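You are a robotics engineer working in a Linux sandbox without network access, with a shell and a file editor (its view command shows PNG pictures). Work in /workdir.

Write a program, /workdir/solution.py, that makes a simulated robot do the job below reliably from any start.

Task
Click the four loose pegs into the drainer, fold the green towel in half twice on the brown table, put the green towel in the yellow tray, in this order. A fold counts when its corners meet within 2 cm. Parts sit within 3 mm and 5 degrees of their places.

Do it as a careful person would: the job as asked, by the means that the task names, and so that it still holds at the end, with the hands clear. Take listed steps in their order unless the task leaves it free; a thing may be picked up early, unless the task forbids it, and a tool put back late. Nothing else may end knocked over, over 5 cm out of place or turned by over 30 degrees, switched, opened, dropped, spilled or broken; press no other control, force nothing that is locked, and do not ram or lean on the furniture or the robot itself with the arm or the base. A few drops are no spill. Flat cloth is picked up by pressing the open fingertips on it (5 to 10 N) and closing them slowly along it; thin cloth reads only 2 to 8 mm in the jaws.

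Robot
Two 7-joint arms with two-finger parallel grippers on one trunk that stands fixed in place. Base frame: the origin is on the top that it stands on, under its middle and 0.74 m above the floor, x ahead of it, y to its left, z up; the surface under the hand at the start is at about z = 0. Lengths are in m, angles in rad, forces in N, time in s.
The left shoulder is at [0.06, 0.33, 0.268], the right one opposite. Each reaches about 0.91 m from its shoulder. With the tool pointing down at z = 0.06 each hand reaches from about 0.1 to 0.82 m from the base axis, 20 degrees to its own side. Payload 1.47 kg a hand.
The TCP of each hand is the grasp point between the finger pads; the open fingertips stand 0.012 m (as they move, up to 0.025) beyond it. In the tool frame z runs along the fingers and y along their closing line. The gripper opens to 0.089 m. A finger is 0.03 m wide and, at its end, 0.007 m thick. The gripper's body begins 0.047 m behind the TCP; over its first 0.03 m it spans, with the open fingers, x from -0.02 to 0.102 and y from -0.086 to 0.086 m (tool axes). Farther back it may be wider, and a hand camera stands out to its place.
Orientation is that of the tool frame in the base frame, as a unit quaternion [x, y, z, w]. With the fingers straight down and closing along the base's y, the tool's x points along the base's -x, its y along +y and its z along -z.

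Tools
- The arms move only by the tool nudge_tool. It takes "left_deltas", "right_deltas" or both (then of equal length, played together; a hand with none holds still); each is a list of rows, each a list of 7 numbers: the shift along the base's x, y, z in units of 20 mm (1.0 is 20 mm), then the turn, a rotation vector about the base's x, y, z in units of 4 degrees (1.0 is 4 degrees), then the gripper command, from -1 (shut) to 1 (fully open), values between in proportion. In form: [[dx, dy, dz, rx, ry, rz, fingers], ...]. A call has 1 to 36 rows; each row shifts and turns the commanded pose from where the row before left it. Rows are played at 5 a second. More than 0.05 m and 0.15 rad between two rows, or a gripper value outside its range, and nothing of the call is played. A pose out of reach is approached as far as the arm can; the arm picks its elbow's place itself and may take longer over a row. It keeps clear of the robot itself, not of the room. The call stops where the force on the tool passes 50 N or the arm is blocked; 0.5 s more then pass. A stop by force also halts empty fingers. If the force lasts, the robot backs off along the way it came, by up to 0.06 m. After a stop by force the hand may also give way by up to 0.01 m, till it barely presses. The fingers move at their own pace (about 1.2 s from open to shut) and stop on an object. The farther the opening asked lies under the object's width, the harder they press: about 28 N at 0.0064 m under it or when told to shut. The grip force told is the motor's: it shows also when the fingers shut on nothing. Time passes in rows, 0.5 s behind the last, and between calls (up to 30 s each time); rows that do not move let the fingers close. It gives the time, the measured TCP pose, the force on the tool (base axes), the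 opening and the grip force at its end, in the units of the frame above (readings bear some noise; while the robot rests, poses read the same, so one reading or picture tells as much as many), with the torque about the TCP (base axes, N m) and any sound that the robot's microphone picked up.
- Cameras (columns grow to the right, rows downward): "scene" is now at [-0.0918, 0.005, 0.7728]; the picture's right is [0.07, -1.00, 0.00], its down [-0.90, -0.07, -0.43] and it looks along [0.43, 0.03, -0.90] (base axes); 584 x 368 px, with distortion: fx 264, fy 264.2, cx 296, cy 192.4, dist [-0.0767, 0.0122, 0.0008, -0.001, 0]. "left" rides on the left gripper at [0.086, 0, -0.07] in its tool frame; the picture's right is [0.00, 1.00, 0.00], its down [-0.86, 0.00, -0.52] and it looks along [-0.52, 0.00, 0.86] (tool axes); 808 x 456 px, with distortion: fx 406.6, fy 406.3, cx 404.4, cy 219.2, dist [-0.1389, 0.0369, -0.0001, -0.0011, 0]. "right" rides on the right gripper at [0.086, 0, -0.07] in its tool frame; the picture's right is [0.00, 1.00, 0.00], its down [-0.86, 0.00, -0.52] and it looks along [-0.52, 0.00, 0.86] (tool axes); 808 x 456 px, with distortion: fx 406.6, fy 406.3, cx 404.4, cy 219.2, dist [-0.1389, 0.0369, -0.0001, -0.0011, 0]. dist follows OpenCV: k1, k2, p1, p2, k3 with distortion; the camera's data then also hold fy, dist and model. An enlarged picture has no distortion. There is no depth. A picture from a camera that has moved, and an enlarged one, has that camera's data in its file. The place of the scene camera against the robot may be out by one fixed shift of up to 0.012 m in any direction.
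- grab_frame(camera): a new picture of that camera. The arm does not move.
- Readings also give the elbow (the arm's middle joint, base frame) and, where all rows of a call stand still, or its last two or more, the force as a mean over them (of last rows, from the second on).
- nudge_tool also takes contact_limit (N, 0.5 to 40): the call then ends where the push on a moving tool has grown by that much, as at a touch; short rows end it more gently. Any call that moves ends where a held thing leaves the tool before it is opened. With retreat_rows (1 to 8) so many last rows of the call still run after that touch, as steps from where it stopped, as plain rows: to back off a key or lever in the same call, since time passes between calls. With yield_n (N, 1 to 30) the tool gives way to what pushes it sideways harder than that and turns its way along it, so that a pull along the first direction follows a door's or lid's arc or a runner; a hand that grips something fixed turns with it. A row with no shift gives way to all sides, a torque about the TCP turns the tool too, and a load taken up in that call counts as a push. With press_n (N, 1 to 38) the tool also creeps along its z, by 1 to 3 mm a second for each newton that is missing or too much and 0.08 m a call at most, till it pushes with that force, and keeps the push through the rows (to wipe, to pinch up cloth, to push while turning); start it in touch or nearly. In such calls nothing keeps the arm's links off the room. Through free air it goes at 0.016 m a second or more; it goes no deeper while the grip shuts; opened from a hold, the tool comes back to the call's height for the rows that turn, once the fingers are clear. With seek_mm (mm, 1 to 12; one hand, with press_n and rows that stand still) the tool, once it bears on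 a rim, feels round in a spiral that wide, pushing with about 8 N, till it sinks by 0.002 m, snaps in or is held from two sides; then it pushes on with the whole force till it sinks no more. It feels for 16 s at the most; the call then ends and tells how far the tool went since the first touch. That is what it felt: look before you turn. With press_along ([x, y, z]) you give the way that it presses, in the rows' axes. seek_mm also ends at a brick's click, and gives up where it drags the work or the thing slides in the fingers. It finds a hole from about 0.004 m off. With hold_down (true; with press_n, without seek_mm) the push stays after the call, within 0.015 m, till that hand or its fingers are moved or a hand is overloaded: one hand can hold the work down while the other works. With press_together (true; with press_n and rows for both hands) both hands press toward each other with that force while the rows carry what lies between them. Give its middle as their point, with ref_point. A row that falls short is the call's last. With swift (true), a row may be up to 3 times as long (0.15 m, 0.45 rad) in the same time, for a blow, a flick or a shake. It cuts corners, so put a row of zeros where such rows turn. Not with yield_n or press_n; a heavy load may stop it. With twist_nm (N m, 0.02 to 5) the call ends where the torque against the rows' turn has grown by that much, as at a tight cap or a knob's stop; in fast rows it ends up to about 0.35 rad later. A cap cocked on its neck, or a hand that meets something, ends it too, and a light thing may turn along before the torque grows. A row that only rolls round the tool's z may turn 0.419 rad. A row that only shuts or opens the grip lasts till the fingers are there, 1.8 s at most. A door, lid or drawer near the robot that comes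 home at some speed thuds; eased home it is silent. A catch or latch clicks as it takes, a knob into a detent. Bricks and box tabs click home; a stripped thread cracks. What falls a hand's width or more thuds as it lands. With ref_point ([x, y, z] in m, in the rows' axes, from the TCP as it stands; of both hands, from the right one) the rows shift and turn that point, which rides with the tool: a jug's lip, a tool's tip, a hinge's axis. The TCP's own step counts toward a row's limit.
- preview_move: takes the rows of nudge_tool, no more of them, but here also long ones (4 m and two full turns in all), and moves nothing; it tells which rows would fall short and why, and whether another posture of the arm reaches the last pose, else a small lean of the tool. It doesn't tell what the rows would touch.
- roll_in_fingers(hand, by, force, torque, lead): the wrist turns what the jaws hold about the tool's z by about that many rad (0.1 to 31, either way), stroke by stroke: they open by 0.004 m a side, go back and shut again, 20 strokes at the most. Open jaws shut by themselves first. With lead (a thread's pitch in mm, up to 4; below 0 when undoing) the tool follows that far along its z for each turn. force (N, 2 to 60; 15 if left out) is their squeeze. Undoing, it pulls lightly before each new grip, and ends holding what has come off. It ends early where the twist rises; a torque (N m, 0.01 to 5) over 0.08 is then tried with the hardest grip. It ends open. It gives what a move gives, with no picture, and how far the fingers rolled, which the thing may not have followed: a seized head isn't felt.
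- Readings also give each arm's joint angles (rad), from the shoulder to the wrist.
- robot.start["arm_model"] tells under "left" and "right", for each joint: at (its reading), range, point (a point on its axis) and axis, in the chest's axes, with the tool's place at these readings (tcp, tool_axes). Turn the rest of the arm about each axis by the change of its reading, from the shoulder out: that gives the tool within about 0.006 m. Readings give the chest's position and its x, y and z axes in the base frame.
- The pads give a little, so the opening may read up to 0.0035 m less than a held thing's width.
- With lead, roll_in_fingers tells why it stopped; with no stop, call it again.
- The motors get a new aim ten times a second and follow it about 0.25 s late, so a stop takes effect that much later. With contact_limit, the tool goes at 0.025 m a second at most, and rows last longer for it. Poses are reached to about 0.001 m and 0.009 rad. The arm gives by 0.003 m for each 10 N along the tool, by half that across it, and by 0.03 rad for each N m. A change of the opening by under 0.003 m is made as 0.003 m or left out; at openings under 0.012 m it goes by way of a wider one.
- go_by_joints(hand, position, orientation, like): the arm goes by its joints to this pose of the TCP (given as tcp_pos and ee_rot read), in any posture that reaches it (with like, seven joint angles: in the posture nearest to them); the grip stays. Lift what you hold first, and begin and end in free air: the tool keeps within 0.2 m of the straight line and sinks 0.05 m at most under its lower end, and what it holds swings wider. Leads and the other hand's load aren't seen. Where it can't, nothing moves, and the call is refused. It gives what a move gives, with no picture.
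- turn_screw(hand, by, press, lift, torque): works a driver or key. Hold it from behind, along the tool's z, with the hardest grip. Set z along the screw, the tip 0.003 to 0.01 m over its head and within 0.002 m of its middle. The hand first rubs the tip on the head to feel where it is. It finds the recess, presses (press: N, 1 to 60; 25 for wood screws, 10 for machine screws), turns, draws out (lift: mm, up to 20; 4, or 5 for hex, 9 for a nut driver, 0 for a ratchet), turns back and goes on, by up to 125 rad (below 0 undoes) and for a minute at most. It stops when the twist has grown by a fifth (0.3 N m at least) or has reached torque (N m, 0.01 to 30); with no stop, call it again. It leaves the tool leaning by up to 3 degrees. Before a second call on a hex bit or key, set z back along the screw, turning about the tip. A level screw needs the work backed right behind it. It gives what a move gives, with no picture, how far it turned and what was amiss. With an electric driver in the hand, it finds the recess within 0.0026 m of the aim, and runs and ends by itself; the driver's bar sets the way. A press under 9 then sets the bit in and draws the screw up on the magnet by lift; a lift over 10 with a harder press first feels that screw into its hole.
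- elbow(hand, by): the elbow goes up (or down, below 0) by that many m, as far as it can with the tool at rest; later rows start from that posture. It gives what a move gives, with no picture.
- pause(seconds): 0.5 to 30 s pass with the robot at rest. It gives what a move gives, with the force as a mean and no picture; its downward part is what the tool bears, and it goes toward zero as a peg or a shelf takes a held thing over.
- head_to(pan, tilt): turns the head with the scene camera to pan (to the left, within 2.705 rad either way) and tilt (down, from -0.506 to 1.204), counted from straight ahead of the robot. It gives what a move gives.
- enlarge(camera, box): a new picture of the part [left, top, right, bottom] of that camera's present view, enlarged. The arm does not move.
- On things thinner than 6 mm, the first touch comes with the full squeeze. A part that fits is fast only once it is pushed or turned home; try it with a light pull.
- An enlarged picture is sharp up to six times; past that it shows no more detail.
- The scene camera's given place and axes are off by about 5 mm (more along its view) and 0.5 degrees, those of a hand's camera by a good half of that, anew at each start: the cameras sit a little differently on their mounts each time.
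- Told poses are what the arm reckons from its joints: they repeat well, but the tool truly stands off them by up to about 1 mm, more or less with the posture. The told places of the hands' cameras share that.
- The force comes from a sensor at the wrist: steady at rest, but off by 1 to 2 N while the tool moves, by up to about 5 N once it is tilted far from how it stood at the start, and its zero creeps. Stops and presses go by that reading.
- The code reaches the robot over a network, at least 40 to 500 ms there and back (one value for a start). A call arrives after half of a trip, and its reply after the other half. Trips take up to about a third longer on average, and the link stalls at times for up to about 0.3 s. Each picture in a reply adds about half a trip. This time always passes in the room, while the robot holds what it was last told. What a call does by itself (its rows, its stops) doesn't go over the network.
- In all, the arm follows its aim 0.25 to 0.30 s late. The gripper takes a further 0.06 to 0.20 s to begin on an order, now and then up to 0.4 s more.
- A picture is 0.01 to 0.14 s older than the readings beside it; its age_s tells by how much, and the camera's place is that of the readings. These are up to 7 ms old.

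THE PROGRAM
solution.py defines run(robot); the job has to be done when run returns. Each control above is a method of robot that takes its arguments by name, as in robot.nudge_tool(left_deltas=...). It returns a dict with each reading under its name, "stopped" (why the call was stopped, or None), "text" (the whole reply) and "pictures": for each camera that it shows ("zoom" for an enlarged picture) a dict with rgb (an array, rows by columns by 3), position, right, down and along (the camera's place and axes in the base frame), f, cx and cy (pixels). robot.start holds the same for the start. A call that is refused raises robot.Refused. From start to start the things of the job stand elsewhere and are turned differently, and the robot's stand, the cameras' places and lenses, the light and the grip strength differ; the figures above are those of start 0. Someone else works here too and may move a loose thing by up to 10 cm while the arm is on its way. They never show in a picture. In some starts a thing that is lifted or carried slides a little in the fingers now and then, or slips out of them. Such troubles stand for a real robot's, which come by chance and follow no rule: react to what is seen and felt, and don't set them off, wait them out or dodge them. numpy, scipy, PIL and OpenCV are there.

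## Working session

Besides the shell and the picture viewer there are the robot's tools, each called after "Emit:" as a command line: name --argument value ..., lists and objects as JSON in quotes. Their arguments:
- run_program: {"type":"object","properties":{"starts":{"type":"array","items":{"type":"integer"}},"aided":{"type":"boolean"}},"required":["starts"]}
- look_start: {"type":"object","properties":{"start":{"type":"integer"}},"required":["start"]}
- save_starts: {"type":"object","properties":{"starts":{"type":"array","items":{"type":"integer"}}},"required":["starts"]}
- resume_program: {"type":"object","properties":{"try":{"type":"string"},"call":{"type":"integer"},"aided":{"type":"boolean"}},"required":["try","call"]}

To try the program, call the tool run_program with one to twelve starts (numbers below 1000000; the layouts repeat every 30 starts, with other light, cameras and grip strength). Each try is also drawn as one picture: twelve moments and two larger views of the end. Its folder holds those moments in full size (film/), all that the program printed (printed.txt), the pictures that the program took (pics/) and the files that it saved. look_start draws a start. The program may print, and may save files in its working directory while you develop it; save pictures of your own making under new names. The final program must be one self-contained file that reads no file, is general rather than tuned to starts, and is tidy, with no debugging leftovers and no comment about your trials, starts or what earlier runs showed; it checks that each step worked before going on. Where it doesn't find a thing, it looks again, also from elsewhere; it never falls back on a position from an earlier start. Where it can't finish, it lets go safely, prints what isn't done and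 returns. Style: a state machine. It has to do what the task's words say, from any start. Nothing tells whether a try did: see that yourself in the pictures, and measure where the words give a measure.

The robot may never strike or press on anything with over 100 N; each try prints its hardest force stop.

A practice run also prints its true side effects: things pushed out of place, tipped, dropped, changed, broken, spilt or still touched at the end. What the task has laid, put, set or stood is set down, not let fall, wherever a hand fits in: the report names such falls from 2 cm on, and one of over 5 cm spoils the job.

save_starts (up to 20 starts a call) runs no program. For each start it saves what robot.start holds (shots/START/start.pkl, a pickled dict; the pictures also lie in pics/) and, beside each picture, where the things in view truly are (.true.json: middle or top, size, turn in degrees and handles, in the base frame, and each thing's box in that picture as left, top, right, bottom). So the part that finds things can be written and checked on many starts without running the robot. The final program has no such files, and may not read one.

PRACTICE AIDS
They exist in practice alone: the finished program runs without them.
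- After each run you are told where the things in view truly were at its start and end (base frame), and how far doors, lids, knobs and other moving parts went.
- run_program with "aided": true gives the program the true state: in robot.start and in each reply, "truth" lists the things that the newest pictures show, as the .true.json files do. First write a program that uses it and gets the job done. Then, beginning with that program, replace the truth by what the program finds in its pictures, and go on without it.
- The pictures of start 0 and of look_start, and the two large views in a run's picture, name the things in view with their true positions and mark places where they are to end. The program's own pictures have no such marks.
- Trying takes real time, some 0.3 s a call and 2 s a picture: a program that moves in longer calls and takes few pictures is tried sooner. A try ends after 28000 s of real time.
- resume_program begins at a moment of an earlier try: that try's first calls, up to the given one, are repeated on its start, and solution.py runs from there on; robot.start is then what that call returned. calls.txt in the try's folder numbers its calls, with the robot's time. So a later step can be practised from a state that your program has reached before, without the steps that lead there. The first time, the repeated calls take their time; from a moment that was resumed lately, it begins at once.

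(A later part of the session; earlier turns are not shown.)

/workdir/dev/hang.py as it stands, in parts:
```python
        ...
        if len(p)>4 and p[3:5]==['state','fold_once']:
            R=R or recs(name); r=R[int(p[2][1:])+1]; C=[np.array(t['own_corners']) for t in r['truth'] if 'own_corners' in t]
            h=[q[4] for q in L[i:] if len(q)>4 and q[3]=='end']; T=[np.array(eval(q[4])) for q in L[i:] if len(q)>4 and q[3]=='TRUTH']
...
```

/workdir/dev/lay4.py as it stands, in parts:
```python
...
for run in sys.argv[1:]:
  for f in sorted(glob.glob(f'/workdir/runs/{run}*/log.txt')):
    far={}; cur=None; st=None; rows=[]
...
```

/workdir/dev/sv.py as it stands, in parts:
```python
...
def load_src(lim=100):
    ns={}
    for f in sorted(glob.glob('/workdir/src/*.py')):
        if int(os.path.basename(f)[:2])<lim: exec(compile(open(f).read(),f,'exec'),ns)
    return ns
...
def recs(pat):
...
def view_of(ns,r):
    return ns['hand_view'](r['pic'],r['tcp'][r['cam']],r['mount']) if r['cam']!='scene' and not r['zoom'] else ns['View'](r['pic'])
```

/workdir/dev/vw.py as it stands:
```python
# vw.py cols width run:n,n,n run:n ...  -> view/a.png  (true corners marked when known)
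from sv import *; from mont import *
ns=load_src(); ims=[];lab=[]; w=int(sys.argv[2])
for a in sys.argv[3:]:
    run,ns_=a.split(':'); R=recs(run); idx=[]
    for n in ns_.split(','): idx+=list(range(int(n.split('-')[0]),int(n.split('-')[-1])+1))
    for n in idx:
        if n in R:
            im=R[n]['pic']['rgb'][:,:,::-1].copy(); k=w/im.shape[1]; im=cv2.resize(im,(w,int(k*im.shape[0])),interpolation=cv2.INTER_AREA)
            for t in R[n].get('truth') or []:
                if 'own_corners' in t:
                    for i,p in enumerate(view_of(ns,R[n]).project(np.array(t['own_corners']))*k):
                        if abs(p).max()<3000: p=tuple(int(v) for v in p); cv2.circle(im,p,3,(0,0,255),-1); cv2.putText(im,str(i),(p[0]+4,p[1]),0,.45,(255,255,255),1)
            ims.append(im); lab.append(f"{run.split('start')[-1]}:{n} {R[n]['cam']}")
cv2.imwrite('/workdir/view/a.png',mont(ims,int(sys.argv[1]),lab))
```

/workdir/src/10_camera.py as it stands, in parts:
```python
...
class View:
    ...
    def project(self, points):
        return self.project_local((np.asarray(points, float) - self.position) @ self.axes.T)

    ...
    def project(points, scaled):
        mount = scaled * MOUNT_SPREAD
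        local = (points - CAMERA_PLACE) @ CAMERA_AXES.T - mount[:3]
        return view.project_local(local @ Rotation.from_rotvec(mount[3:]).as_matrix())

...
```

```bash
cd /workdir && cat src/40_towel.py
```

```text
# ---------------------------------------------------------------- seeing the towel
TOWEL = np.array([0.37, 0.272])
STRIPE_PITCH, STRIPE_WIDTH = 0.068, 0.010       # the pale stripes run along the towel's length
FRINGE = 0.0025                                 # the towel looks this much larger all round
# A pinch leaves a crease, and one near a corner would make the corner stand up. So the towel is
# taken by a ridge that meets a short edge this far from the corner, or that points at the corner.
HEM_ALONG, HEM_INSIDE, NOSE_INSIDE = 0.054, 0.016, 0.045
Corner = namedtuple("Corner", "tip inward angle")
# az: from the ridge's outer end into the cloth; square: for one on a short edge, the corner as it would lie if flat
Ridge = namedtuple("Ridge", "xy az square", defaults=(None,))


def disc(radius):
    cells = int(round(radius))
    return cv2.getStructuringElement(cv2.MORPH_ELLIPSE, (2 * cells + 1, 2 * cells + 1))


def stripe_side(guess, middle):
    """The place nearest to a guess that lies within the stripe with that middle."""
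    return np.clip(guess, middle - STRIPE_WIDTH / 2, middle + STRIPE_WIDTH / 2)


class Cloth:
    """The towel's outline on the table as one view shows it: its green, and the pale stripes next to that."""

    def __init__(self, view, low, high, step=0.0015, z=0.002):
        self.view = view
        self.grid = grid = Grid(low, high, step)
        pixels = view.project(grid.level(z))
        self.seen = view.shows(pixels, 1)
        red, green, blue = (sample(plane, pixels) for plane in view.colours)
        tint = (green - red) / (green + red + 10)
        core = (tint > 0.06) & (green > 1.08 * blue) & (green > 22)
        core = cv2.morphologyEx(core.astype(np.uint8), cv2.MORPH_OPEN, disc(0.002 / step))
        beyond = cv2.distanceTransform(1 - core, cv2.DIST_L2, 3) * step
        wood = tint[(beyond < 0.06) & (tint < -0.06) & (blue > 0.35 * green)]
        pale = (tint > (0.52 * np.median(wood) if wood.size else -0.06)) & (blue > 0.52 * green) & (green > 45)
        mask = (core | (pale & (beyond < 0.016))).astype(np.uint8)
        mask = cv2.morphologyEx(cv2.morphologyEx(mask, cv2.MORPH_CLOSE, disc(0.002 / step)), cv2.MORPH_OPEN, disc(1))
        outline = max(cv2.findContours(mask, cv2.RETR_EXTERNAL, cv2.CHAIN_APPROX_NONE)[0], key=cv2.contourArea,
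                      default=np.zeros((1, 1, 2), np.int32))
        self.mask = cv2.drawContours(np.zeros_like(mask), [outline], 0, 1, cv2.FILLED)
        plain = np.median(tint[core > 0]) if core.any() else 1.0
        self.stripes = (np.clip(1.4 - 2 * tint / plain, 0, 1) * self.mask).astype(np.float32)
        self.cells = outline[:, 0]
        self.outline = grid.place(self.cells)
        self.true_edge = ndimage.binary_erosion(self.seen, iterations=3)[self.cells[:, 1], self.cells[:, 0]]
        self.area = self.mask.sum() * step ** 2

    def covers(self, xy):
        return sample(self.mask, self.grid.cell(xy)) > 0

    def gap(self, xy):
        """How far a place lies outside the towel."""
        return 0.0 if self.covers(xy) else float(np.linalg.norm(self.outline - xy, axis=1).min())

    def box(self, part, yaw):
        """The smallest rectangle round a part of the outline, its first side the one that is nearer to that yaw."""
        centre, size, angle = cv2.minAreaRect(self.outline[part].astype(np.float32))
        quarters = int(np.round((yaw - np.radians(angle)) / (np.pi / 2)))
        return Box(np.array(centre), np.radians(angle + 90 * quarters), np.roll(size, quarters))

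    def corners(self, radius=0.03, widest=np.radians(150)):
        """The outline's corners, the sharpest first."""
        kernel = disc(radius / self.grid.step).astype(np.float32)
        offsets = np.arange(len(kernel), dtype=np.float32) - len(kernel) // 2
        columns, rows = self.cells.T

        def summed(weights, image):
            return cv2.filter2D(image.astype(np.float32), -1, weights, borderType=cv2.BORDER_CONSTANT)[rows, columns]

        angles = 2 * np.pi * summed(kernel / kernel.sum(), self.mask | ~self.seen)
        inward = np.arctan2(summed(kernel * offsets[:, None], self.mask), summed(kernel * offsets, self.mask))
        found = []
        for k in np.argsort(angles)[:np.sum(angles < widest)]:
            near = np.linalg.norm(self.outline - self.outline[k], axis=1) < 0.6 * radius
            if angles[k] <= angles[near].min() and not near[found].any():
                found.append(k)
        return [Corner(self.outline[k], float(inward[k]), float(angles[k])) for k in found]

    def far_edge(self):
        """The straight edge that faces away from the robot, as a Box that points left; no length if there is none."""
        rows = self.mask.any(1)
        far = np.stack([np.where(self.mask, self.grid.xy[..., 0], -1.0).max(1), self.grid.xy[:, 0, 1]], 1)[rows]
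        yaws = np.radians(np.arange(68, 112.1, 0.5))
        depths = across(direction(yaws)) @ far.T
        on_edge = np.abs(depths - np.median(depths, 1, keepdims=True)) < 0.005
        points = far[on_edge[on_edge.sum(1).argmax()]]
        if len(points) < 10:
            return Box(far.mean(0), np.pi / 2, np.zeros(2))
        frame = Box(points.mean(0), np.pi / 2 - np.arctan(np.polyfit(points[:, 1], points[:, 0], 1)[0]), None)
        runs, depths = frame.local(self.outline).T
        runs = runs[depths < 0.09]
        return Box(frame.place(((runs.min() + runs.max()) / 2, 0.0)), frame.yaw,
                   np.array([np.ptp(runs), len(points) * self.grid.step / np.sin(frame.yaw)]))

    def edge(self, start, along, inward, band, reach=0.025):
        """How far inward of a line the outline runs, over a band along the line; nan if it isn't seen there."""
        points = self.outline[self.true_edge] - start
        run, depth = points @ along, points @ inward
        depth = depth[(run > band[0]) & (run < band[1]) & (np.abs(depth) < reach)]
        return float(np.median(depth)) if len(depth) * self.grid.step > 0.4 * (band[1] - band[0]) else np.nan

    def profile(self, image, start, along, inward, runs, depths):
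        """For each run along a line: a map's mean over the depths inward of it."""
        places = start + np.asarray(runs)[:, None, None] * along + np.asarray(depths)[:, None] * inward
        return sample(image.astype(np.float32), self.grid.cell(places)).mean(1)

    def stripe(self, start, along, inward, low, high):
        """How far along a short edge a stripe meets it, between low and high; nan if none does."""
        runs = np.arange(low, high, 0.001)
        pale = ndimage.uniform_filter1d(self.profile(self.stripes, start, along, inward, runs,
                                                     np.linspace(0.006, 0.036, 11)), 5)
        band = (np.abs(runs - runs[pale.argmax()]) < STRIPE_WIDTH) & (pale > 0.5 * pale.max())
        return float(runs[band].mean()) if pale.max() > 0.6 else np.nan

    def stripe_run(self, within=None):
        """The stripes' direction (in a Box, if one is given), and from 0 to 1 how well they agree on it."""
        pale = cv2.GaussianBlur(self.stripes, (0, 0), 0.002 / self.grid.step)
        inside = cv2.erode(self.mask, disc(0.006 / self.grid.step)) > 0
        if within is not None:
            inside &= within.outside(self.grid.xy) < 0
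        doubled = -(cv2.Sobel(pale, -1, 1, 0) + 1j * cv2.Sobel(pale, -1, 0, 1))[inside] ** 2
        return float(np.angle(doubled.sum()) / 2 % np.pi), float(np.abs(doubled.sum()) / (np.abs(doubled).sum() + 1e-9))

    def hem_ridge(self, corner):
        """The ridge on a corner's short edge, if that lies flat and free up to its first stripe; else None."""
        index = np.linalg.norm(self.outline - corner.tip, axis=1).argmin()
        runs = np.arange(-0.04, 0.09, 0.001)
        for way in (1, -1):
            points = self.outline[(index + way * np.arange(1 + len(self.outline) // 2)) % len(self.outline)]
            away = np.maximum.accumulate(np.linalg.norm(points - points[0], axis=1))
            part = points[(away > 0.022) & (away < 0.078)]
            if len(part) < 10:
                continue
            _, spreads, (along, _) = np.linalg.svd(part - part.mean(0), full_matrices=False)
            along = along * np.sign(along @ (part[-1] - points[0]))
            inward = across(along) * np.sign(across(along) @ direction(corner.inward))
            start = part.mean(0) + along * ((points[0] - part.mean(0)) @ along)
            stripe = self.stripe(start, along, inward, 0.03, 0.088)
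            between = (runs > stripe - 0.045) & (runs < stripe - 0.012)
            pale, covered = (self.profile(image, start, along, inward, runs, np.linspace(low, 0.038, 9))
                             for image, low in ((self.stripes, 0.006), (self.mask, 0.028)))
            if (between.any() and spreads[1] / np.sqrt(len(part)) < 0.002 and pale[between].mean() < 0.2
                    and covered[between].min() > 0.5):
                long_edge = stripe_side(runs[covered > 0.5][0] + FRINGE + STRIPE_PITCH, stripe) - STRIPE_PITCH
                square = Corner(start + long_edge * along, heading(along + inward), np.pi / 2)
                return Ridge(square.tip + HEM_ALONG * along + HEM_INSIDE * inward, heading(inward), square)
        return None

    def nose_ridge(self, corner):
        """A ridge that points at a corner, in the middle of the cloth behind it."""
        offsets = self.grid.xy[self.mask > 0] - corner.tip
        behind = offsets[np.abs(np.linalg.norm(offsets, axis=1) - NOSE_INSIDE) < 0.01]
        inward = unit(behind.mean(0)) if len(behind) else direction(corner.inward)
        return Ridge(corner.tip + NOSE_INSIDE * inward, heading(inward))

    def ridge(self, corner):
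        return self.hem_ridge(corner) or self.nose_ridge(corner)

    def missing(self, ridge):
        """How far short the corner by a ridge ends; infinite unless the ridge is on a short edge."""
        return self.gap(ridge.square.tip) if ridge.square else np.inf


def cloth_near(view, xy, reach, z=0.002):
    """The towel round a place in a close view, taken to lie at that height."""
    return Cloth(view, xy - reach, xy + reach, 0.001, z)
```

```bash
cd /workdir && python dev/lay4.py 066 067 069; python dev/st8.py 066 067 | cut -c1-8,54-200
```

```text
303 |( -6  -1 27)( 34  15  1) |(-10 -12 -1)( -8 -16  8)( 17  -6 24) 37 |( -3  -2  7)(  1   3 17) 17 w4.1
304 |( -7  12 31)( -1  20 35) |( -8   3  0)( -7  -1  1)( -2   5  4)  9 |( -5  -1  2)( -1   4  4)  7 w6.5
306 |(  6   4 24)(  4  14 35) |( -1   0  2)(  2  -3  2)(  1  -3 11) 11 |(  1  -3  3)( -1  -1 10) 10 w4.3
309 |(  1  30 40)( 14  35 32) |( -6  -2  4)( -2   1 14)( 10   7 15) 21 |(  1  -2 12)(  7   8 13) 18 w10.8
310 |(  1  -6 19)(  2   0 24) |( -5  -3  3)(  5 -10  7)(  4  -9  8) 13 |(  4  -6  6)(  2  -5  8) 10 w4.3
312 |( -5   0 17)( -3  14 27) |( -6   2  1)( -7  -1  2)( -2   4 11) 12 |( -8   4  0)( -8  18  6) 21 w14.0
313 |( -4  12 28)(  5  25 32) |( -2   7  4)( -5   3  6)(  8  12 21) 25 |( -5   1  6)(  5  11 20) 23 w5.2
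315 |( -7   7 23)(  5  32 30) |( -5   7  1)( -7   1  4)(  8  13 17) 23 |( -7  -2  4)(  5  13 17) 23 w4.8
317 |(-11  15 27)( -3  17 33) |( -6  -1  2)(-12   3  9)( -8   6  9) 15 |( -8   1  9)(-13  14 11) 22 w10.4
330 |(  8   7  9)(  5  21 25) |( -4  -3  2)(  2   7  3)(  3   7  9) 14 |(-21  34 -2)(-24  40  3) 47 w6.3
331 |( -6  12 28)(  1  20 33) |( -3   5  1)( -6   1  5)( -4   9 14) 17 |( -5   0  5)( -4   9 15) 18 w6.0
332 |( -4   9 33)(  4  14 29) |( -5   6  2)( -4  -8  1)(  4   1  6) 14 |( -4  -7  3)(  2   3  6) 12 w3.9
335 |(  8  -5 15)( 20   6 17) |( -3   5  0)(  7  -8 10)( 22   3  7) 26 |(  3  -6  7)( 15   5  6) 18 w6.8
338 |(  5   8 40)( 39  24 23) |( -3   1  1)(  5 -16  2)( 27   5 23) 37 |(  2  -7  6)( 19  10 23) 31 w4.4
341 |(  1   9 32)(  9  14 30) |( -4   5  0)(  2  -9 -1)( 12  -2  3) 18 |(  1  -7  2)( 10  -1  4) 14 w4.4
344 |(  1  12 36)(  3  18 33) |( -3   2  7)(  0  -5  9)(  2   2  9) 10 |(  3  -3  9)(  4   9  8) 13 w10.7
346 |(  3   9 35)(  5  26 34) |( -3   4  0)(  2  -8  4)(  5   2 11) 14 |(  2  -6  5)(  3   5 10) 12 w6.0
348 |( -4   1 21)( -1   4 30) |( -2  -6  2)( -4  -5  3)( -1  -8  4)  9 |( -5  -1  3)( -6   0  4)  7 w4.8
349 |(-15   7 26)( -6  19 32) |( -6   7  6)(-16  -4  8)( -6   3 17) 18 |(-10  -2 10)( -2   6 15) 16 w4.8
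350 |( -8   8 26)( -4  18 35) |( -4   2  1)( -8  -2  3)( -7  -0  5)  9 |( -7  -2  3)( -7   1  5)  9 w6.0
352 |( -5  14 20)(  2  40 34) |( -7   5 -2)( -7   6  5)( -6  16 18) 25 |( -2  11  8)( -1  21 16) 26 w12.5
360 |( -1  -5  7)(  1   5  9) |(-10  -2  3)( -1  -5  3)(  0   5  6) 13 |( -3   4  6)( -6  16  7) 18 w12.3
361 |( -7   9 14)( -3   6 19) |( -4  -3  3)( -6   1  4)( -2  -1  5)  7 |( -6  12  4)( -3  10  5) 14 w12.2
362 |( -2  -1 14)( -2   3 13) |( -4   4  1)( -4  -3  2)( -4   3  4)  7 |( -5  -2  3)( -6   4  4)  8 w4.8
365 |( -3   4 21)(  2  17 39) |( -5  -1  2)( -3  -0  6)( -3  -2  8)  9 |( -5  -0  6)( -5   1 10) 11 w4.8
369 |( -9  -4 17)( -2  12 28) |( -3   4  1)( -9  -8  3)( -2   3 14) 17 |(-10  -4  2)( -4   7 15) 18 w6.0
371 |(  2   3 20)(  2  11 27) |( -4   4  0)(  1   0  4)(  1   5 13) 14 |( -4  22  6)( -4  30 12) 33 w6.8
380 |( -2  -3 16)(  1  15 39) |( -3   4  1)( -3  -5  3)( -5  -2  4)  9 |( -3  -2  3)( -5   3  4)  7 w6.5
0 18.0 11 16 28
-2 17.5 10 15 28
-4 17.6 9 16 28
-6 18.9 11 16 28
-8 19.7 13 17 28
300 v72  A(  5   2  -1) B(  5   1   0) o12 ex-8 |10 xy 9 top-bot( -5   0   7) o None [2.4]
303 v48  A( 41   0 -12) B(  9  11   5) o19 ex1 |37 xy28 top-bot( 17  -6  24) |17 xy 6 top-bot(  1   3  17) o 9 [6.8, 4.1]
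304 v55  A(  8   2  -4) B( 10  -2   0) o18 ex-8 | 9 xy 9 top-bot( -2   5   4) | 7 xy 6 top-bot( -1   4   4) o 26 [2.7, 6.5]
306 v66  A(  1   8  -9) B( -1   0  -2) o14 ex-1 |11 xy 4 top-bot(  1  -3  11) |10 xy 3 top-bot( -1  -1  10) o 22 [2.9, 4.3]
307 v43 1 A( 57 -39 -15) B( 16  -9   0) o13 exNone o None [1.9]
307 v80  A( -1   1  -3) B(  5  -1 -10) o18 ex3 |25 xy24 top-bot( -4 -20   7) o -8 [2.9]
309 v48  A(  6 -10   9) B(  5   3  -2) o18 ex0 |21 xy18 top-bot( 10   7  15) |18 xy16 top-bot(  7   8  13) o 12 [2.9, 10.8]
310 v49  A(  3   2  -7) B( 12   7  -1) o15 ex0 |13 xy12 top-bot(  4  -9   8) |10 xy 9 top-bot(  2  -5   8) o 25 [2.9, 4.3]
312 v65  A(  5  10 -15) B(  6  -2  -6) o14 ex-8 |12 xy 7 top-bot( -2   4  11) |21 xy20 top-bot( -8  18   6) o 26 [2.8, 14.0]
313 v46 1 A(  9  -1  -4) B(  3  -8  -6) o12 ex-7 |25 xy16 top-bot(  8  12  21) |23 xy14 top-bot(  5  11  20) o 24 [2.8, 5.2]
315 v44 1 A( 14  -1 -10) B(  6  -8  -1) o14 ex-7 |23 xy19 top-bot(  8  13  17) |23 xy19 top-bot(  5  13  17) o 25 [2.8, 4.8]
317 v70  A(  8   1  -4) B(  6   1  -1) o12 ex-2 |15 xy12 top-bot( -8   6   9) |22 xy19 top-bot(-13  14  11) o 20 [3.0, 10.4]
330 v74  A(  0  10 -16) B(  4   5  -1) o15 ex0 |14 xy12 top-bot(  3   7   9) |47 xy47 top-bot(-24  40   3) o 26 [2.3, 6.3]
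331 v46  A(  7   1 -12) B(  4  -4   0) o12 ex-4 |17 xy10 top-bot( -4   9  14) |18 xy10 top-bot( -4   9  15) o 25 [2.7, 6.0]
332 v46  A(  9  -7  -5) B( 12  -9  -5) o14 ex-1 |14 xy14 top-bot(  4   1   6) |12 xy12 top-bot(  2   3   6) o 24 [2.9, 3.9]
335 v55  A( 17  -3  -1) B(  3  -5   0) o12 ex-5 |26 xy25 top-bot( 22   3   7) |18 xy17 top-bot( 15   5   6) o 24 [2.9, 6.8]
338 v41  A( 34 -13 -11) B(  4  -3  -8) o18 ex-4 |37 xy30 top-bot( 27   5  23) |31 xy24 top-bot( 19  10  23) o 20 [2.8, 4.4]
341 v64  A(  9  -4  -7) B(  3  -6  -6) o14 ex-3 |18 xy17 top-bot( 12  -2   3) |14 xy13 top-bot( 10  -1   4) o 22 [2.8, 4.4]
344 v56  A(  5   1  -8) B( -1  -7 -16) o18 ex-2 |10 xy 8 top-bot(  2   2   9) |13 xy12 top-bot(  4   9   8) o 22 [2.7, 10.7]
346 v43  A(  2  -4  -4) B(  2  -3   0) o19 ex1 |14 xy13 top-bot(  5   2  11) |12 xy11 top-bot(  3   5  10) o 21 [2.9, 6.0]
348 v47  A(  3   4  -3) B(  1   6  -3) o11 ex-1 | 9 xy 8 top-bot( -1  -8   4) | 7 xy 6 top-bot( -6   0   4) o 24 [2.7, 4.8]
349 v86  A( 11  -3  -8) B(  5 -15 -12) o14 ex2 |18 xy16 top-bot( -6   3  17) |16 xy11 top-bot( -2   6  15) o 18 [2.9, 4.8]
350 v62  A(  4   1  -2) B(  4  -1  -1) o14 ex-2 | 9 xy 8 top-bot( -7  -0   5) | 9 xy 7 top-bot( -7   1   5) o 25 [2.9, 6.0]
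352 v71  A(  2   2  -9) B(  7  -3   1) o17 ex-4 |25 xy17 top-bot( -6  16  18) |26 xy21 top-bot( -1  21  16) o 24 [2.4, 12.5]
```

```bash
cd /workdir/dev && grep -n "" ../runs/069_start364/log.txt | sed -n '108,150p' | cut -c1-220; python vw.py 3 600 069_start364:50-51 069_start364:53-54 069_start364:56-57 069_start364:59-64
```

```text
108:c229 t340 v44   TRUTH [[0.27,-0.382,0.007],[0.442,-0.382,0.001],[0.452,-0.006,0.001],[0.285,-0.01,0.005]] open 0.8 top 0.015 tcp ([0.3602,0.2199,0.2599] [0.4525,-0.26,0.4002])
109:c230 t343 v44 edge ([0.4501,-0.1932] 1.54 [0.3813,0.3782]) 0.08556 {left:0.001433 right:0}
110:c233 t347 v45 tray now [0.0008,0.002] 0.003657
111:c236 t352 v46 outside corner left [0.4516,-0.0095] (0 true#2 3mm z0.001)
112:c240 t356 v47 far corner left [0.4531,-0.0101] (0 true#2 4mm z0.001)
113:c240 t356 v47 end left [0.4531,-0.0101] stripe 0.131 depth 0.224 inside 0.0003098
114:c243 t360 v48 outside corner right [0.4415,-0.3806] (0 true#1 1mm z0.001)
115:c247 t365 v49 far corner right [0.4409,-0.3802] (0 true#1 2mm z0.001)
116:c247 t365 v49 end right [0.4409,-0.3802] stripe 0.1305 depth 0.222 inside -0.004124
117:c254 t380 v49 nipped (left right) (0.0255 0.0256 0.0048 0.0068 0.004 0.0064) w (0.0024 0.0024) ([0.3173,-0.0224,0.0264] [0.3057,-0.3643,0.0272])
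118:c254 t380 v49 state fold_once 761
119:c258 t392 v50 state draw_back 799
120:c265 t403 v51 end right [0.3691,-0.4348]
121:c265 t403 v51 overhang 0.0115
122:c265 t403 v51   TRUTH [[0.315,-0.432,0.04],[0.319,-0.431,0.035],[0.312,-0.072,0.001],[0.307,-0.079,0.002]] open 0.48 top 0.04 tcp ([0.4239,-0.0865,0.037] [0.3253,-0.4184,0.1745])
123:c267 t406 v51 state fold_twice 832
124:c272 t412 v52   TRUTH [[0.315,-0.432,0.04],[0.319,-0.43,0.035],[0.311,-0.071,0.002],[0.306,-0.079,0.002]] open 0.5 top 0.04 tcp ([0.3603,0.2194,0.2603] [0.4702,-0.3651,0.3998])
125:c272 t412 v52 box ([0.3772,-0.2193] 1.605 [0.3094,0.1435]) width 0.1411
126:c275 t416 v53 end right [0.3705,-0.4328]
127:c275 t416 v53 overhang 0.0095
128:c280 t427 v54 end held 0.0028
129:c281 t427 v55   TRUTH [[0.316,-0.43,0.041],[0.319,-0.428,0.036],[0.311,-0.071,0.002],[0.306,-0.079,0.002]] open 0.49 top 0.041 tcp ([0.3603,0.2193,0.2603] [0.3705,-0.4407,0.0464])
130:c285 t434 v56 end left [0.361,-0.276]
131:c285 t434 v56 excess -0.002448
132:c285 t434 v56   TRUTH [[0.323,-0.614,0.114],[0.326,-0.611,0.11],[0.314,-0.273,0.002],[0.309,-0.28,0.002]] open 0.46 top 0.12 tcp ([0.3418,-0.2938,0.1754] [0.3767,-0.6134,0.1297])
133:c291 t450 v58   TRUTH [[0.306,-0.277,0.032],[0.312,-0.279,0.033],[0.314,-0.273,0.001],[0.309,-0.28,0.002]] open 0.24 top 0.044 tcp ([0.36,0.2199,0.26] [0.3595,-0.2642,0.0382])
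134:c294 t454 v59   TRUTH [[0.305,-0.259,0.001],[0.308,-0.265,0.004],[0.314,-0.273,0.001],[0.309,-0.28,0.001]] open 0.25 top 0.044 tcp ([0.36,0.2199,0.2599] [0.3558,-0.2241,0.0678])
135:c294 t454 v59 state carry 966
136:c297 t458 v60   TRUTH [[0.305,-0.259,0.001],[0.308,-0.265,0.004],[0.314,-0.273,0.001],[0.309,-0.28,0.001]] open 0.25 top 0.044 tcp ([0.3599,0.2199,0.2599] [0.4698,-0.3642,0.4001])
137:c297 t458 v60 box ([0.377,-0.3124] 1.612 [0.1243,0.1471]) width 0.1455
138:c300 t462 v61 end right [0.3854,-0.4311]
139:c300 t462 v61 overhang 0.008
140:c305 t472 v62 end held 0
141:c306 t472 v63   TRUTH [[0.305,-0.259,0.001],[0.308,-0.265,0.004],[0.314,-0.273,0.001],[0.309,-0.28,0.001]] open 0.24 top 0.046 tcp ([0.36,0.2199,0.26] [0.3856,-0.4405,0.0472])
142:c306 t472 v63 SETBACK the towel slipped out
143:c306 t472 v63 state put_down 998
144:c307 t472 v64   TRUTH [[0.305,-0.259,0.001],[0.308,-0.265,0.004],[0.314,-0.273,0.001],[0.309,-0.28,0.001]] open 0.24 top 0.046 tcp ([0.36,0.2199,0.26] [0.3856,-0.4405,0.0472])
145:c315 t482 v64 state make_room 1016
146:c315 t482 v64 plan 0.46 -0.195 tray ([0.3688,-0.553] 1.574 [0.26,0.2]) -> [0.368,-0.555]
147:c318 t485 v65 tray now [0.0008,0.0035] 0.003657
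148:c318 t485 v65 state size_up 1020
149:c320 t487 v66   TRUTH [[0.305,-0.259,0.001],[0.308,-0.265,0.004],[0.314,-0.273,0.001],[0.309,-0.28,0.001]] open 0.24 top 0.045 tcp ([0.36,0.2198,0.2598] [0.3601,-0.5745,0.2599])
150:c322 t489 v67   TRUTH [[0.305,-0.259,0.001],[0.308,-0.265,0.004],[0.314,-0.273,0.001],[0.309,-0.28,0.001]] open 0.24 top 0.045 tcp ([0.3601,0.2197,0.2599] [0.4796,-0.4095,0.3994])
```

View /workdir/view/a.png

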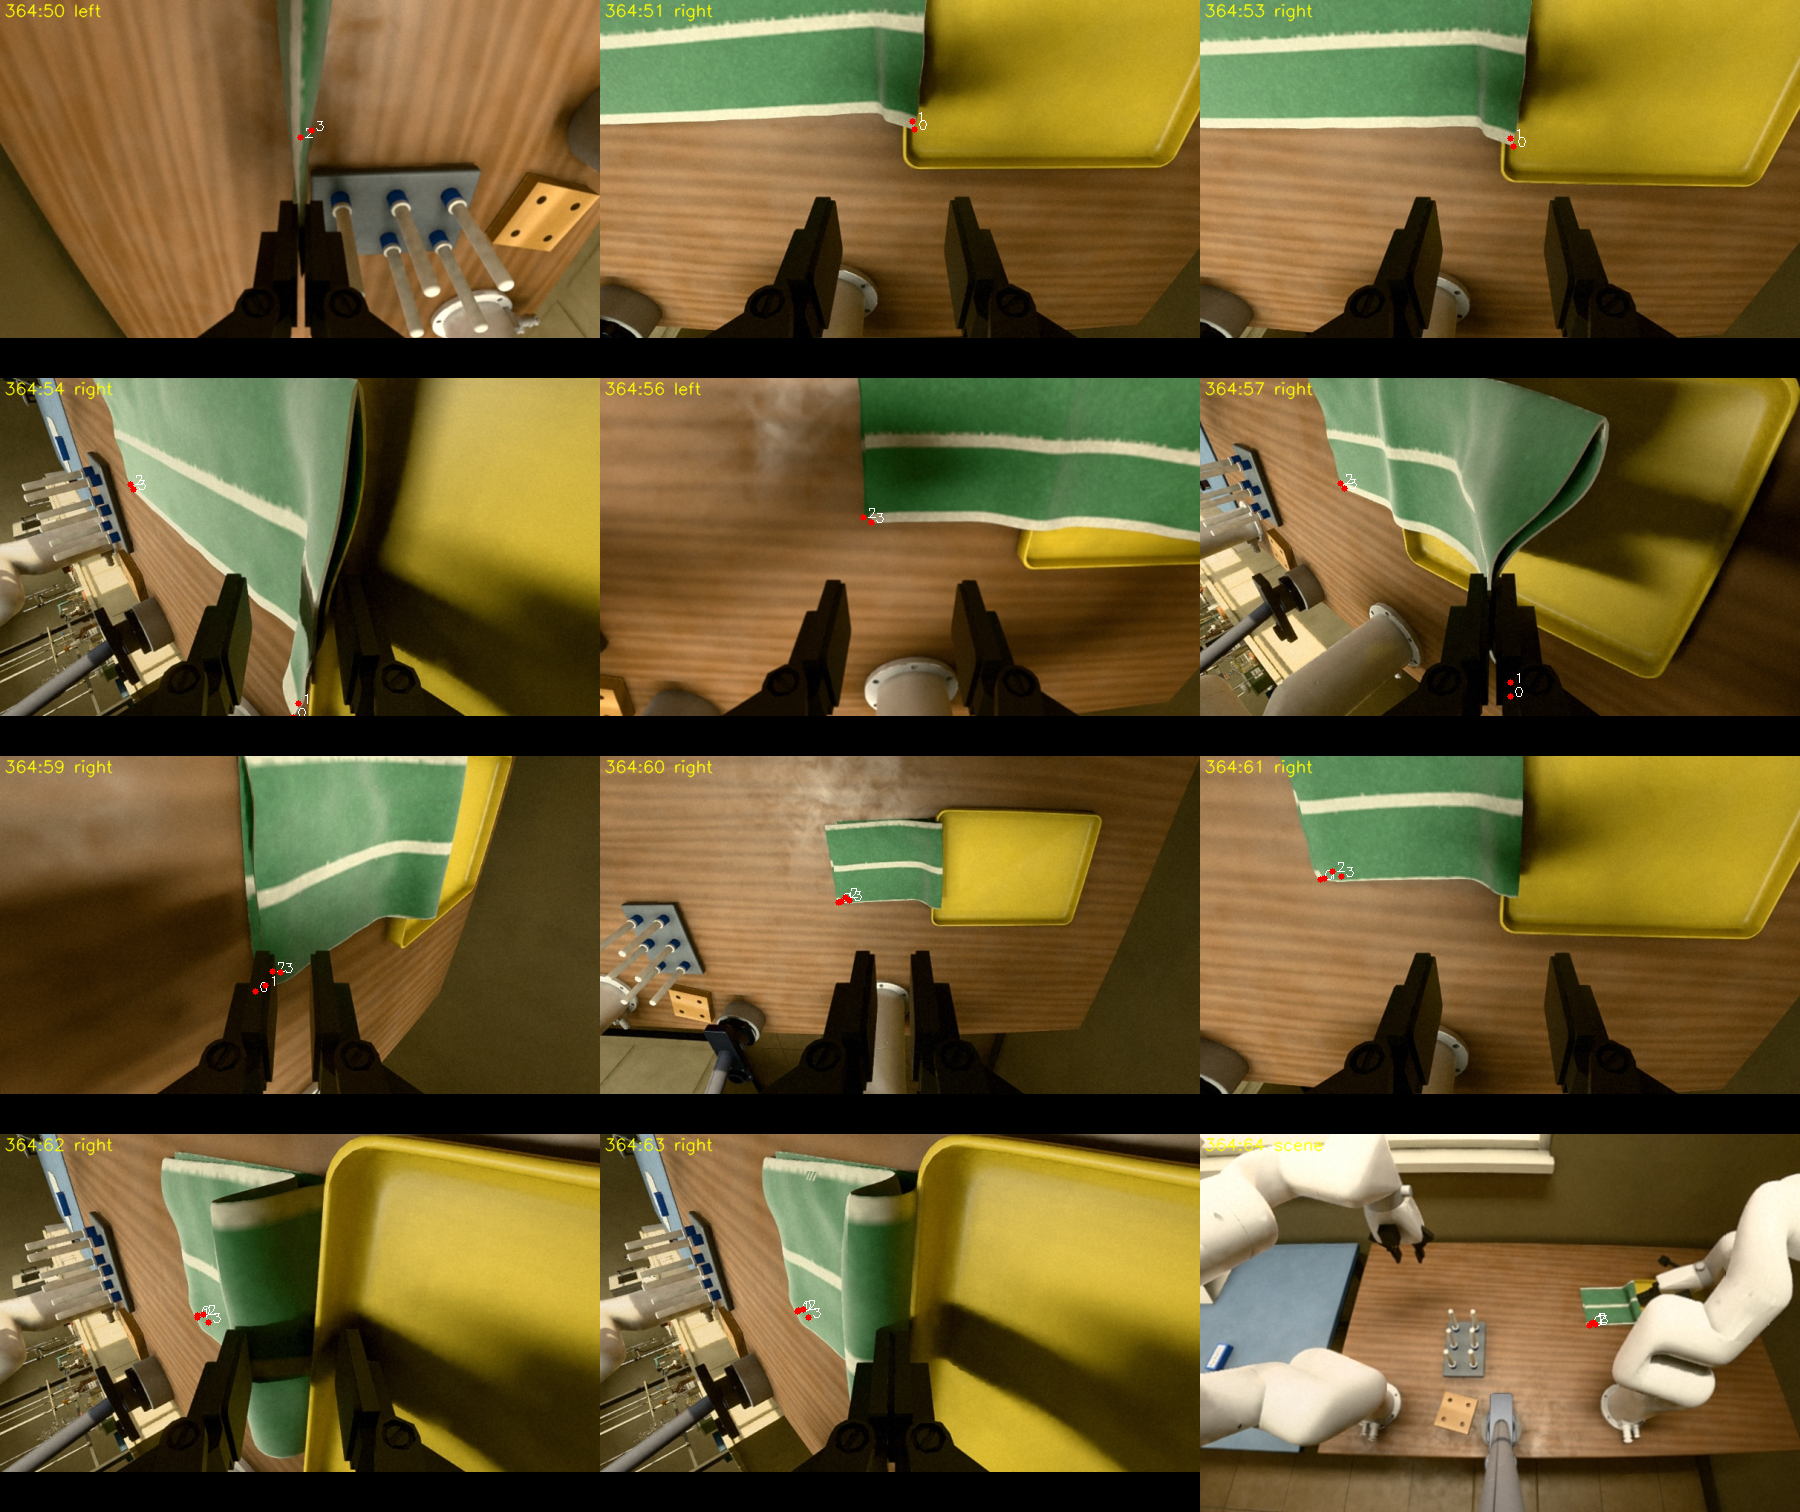

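```bash
cd /workdir/dev && cat sv.py | head -40; cat > pk.py <<'E'
# rectified top views of the final packets
import sys,glob,re,itertools,numpy as np,cv2
from sv import *
S=load_src()
tiles=[]
for run in sys.argv[1:]:
  for d in sorted(glob.glob(f'/workdir/runs/{run}*')):
    L=[l for l in open(d+'/log.txt') if ' packet ' in l]
    if not L: continue
    R={r['n']:r for r in recs(d.split('/')[-1])}
    for l in L:
        n=int(l.split()[2][1:]); r=R[n]; v=view_of(S,r)
        C=np.array([t['own_corners'] for t in r['truth'] if 'own_corners' in t][0]); sp=max(np.linalg.norm(a-b) for a,b in itertools.combinations(C,2))
        c=C.mean(0)[:2]; s=1 if r['cam']=='left' else -1
        u=np.arange(-0.03,0.07,0.0005); w=np.arange(0.16,-0.02,-0.0005)
        P=np.stack(np.broadcast_arrays(c[0]+w[:,None],c[1]+s*u[None,:],0.008),-1)
        px=v.project(P).astype(np.float32)
        im=cv2.remap(np.ascontiguousarray(v.rgb if hasattr(v,'rgb') else np.stack(v.colours,-1)).astype(np.uint8),px[...,0],px[...,1],cv2.INTER_CUBIC)[...,::-1].copy()
        cv2.putText(im,f'{d[-3:]} {sp*1000:.0f}',(3,15),0,0.55,(0,0,255),2); tiles.append(im)
while len(tiles)%10: tiles.append(tiles[0]*0)
cv2.imwrite('/workdir/view/a.png',np.vstack([np.hstack(tiles[i:i+10]) for i in range(0,len(tiles),10)]))
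E
PYTHONPATH=.:$PYTHONPATH python pk.py 066 067 069
```

```text
import pickle,glob,json,sys,os
sys.path.insert(0,'/workdir/dev')
def load_src(lim=100):
    ns={}
    for f in sorted(glob.glob('/workdir/src/*.py')):
        if int(os.path.basename(f)[:2])<lim: exec(compile(open(f).read(),f,'exec'),ns)
    return ns
def surveys(pat='014'):
    out={}
    for d in glob.glob(f'/workdir/runs/{pat}_start*'):
        if os.path.exists(d+'/survey.pkl'): out[int(d.split('start')[-1])]=pickle.load(open(d+'/survey.pkl','rb'))
    return dict(sorted(out.items()))
def views(ns,sv):
    import numpy as np
    V={}
    for h in ns['HANDS']:
        m=ns['find_mount'](ns['View'](sv[h+'_open']))
        if m is None: print('no mount',h); m=np.zeros(6)
        for k in ('_open','_shut'): V[h+k]=ns['hand_view'](sv[h+k],np.array(sv['reading'][h+'_tcp_pos']),m)
    V['scene']=ns['View'](sv['scene']); return V
def truth(s,extra=()):
    out=[]
    for f in glob.glob(f'/workdir/shots/{s}/pics/*.true.json'):
        d=json.load(open(f)); out+=d if isinstance(d,list) else d.get('things',[])
    out+=list(extra); u={}
    for t in out: u[t['name']+str(t.get('centre'))]=t
    return list(u.values())
def get(T,name,key='centre'): return [t for t in T if t['name']==name and key in t]
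def rundir(pat):
    return sorted(glob.glob('/workdir/runs/'+pat+('' if 'start' in pat else '*')))[-1]
def recs(pat):
    import cv2
    out={}
    with open(rundir(pat)+'/views.pkl','rb') as f:
        while True:
            try: r=pickle.load(f)
            except EOFError: break
            r['pic']['rgb']=cv2.imdecode(r['pic']['rgb'],1); out[r['n']]=r
    return out
def view_of(ns,r):Traceback (most recent call last):
  File "/workdir/dev/pk.py", line 10, in <module>
    R={r['n']:r for r in recs(d.split('/')[-1])}
       ~^^^^^
TypeError: 'int' object is not subscriptable
```

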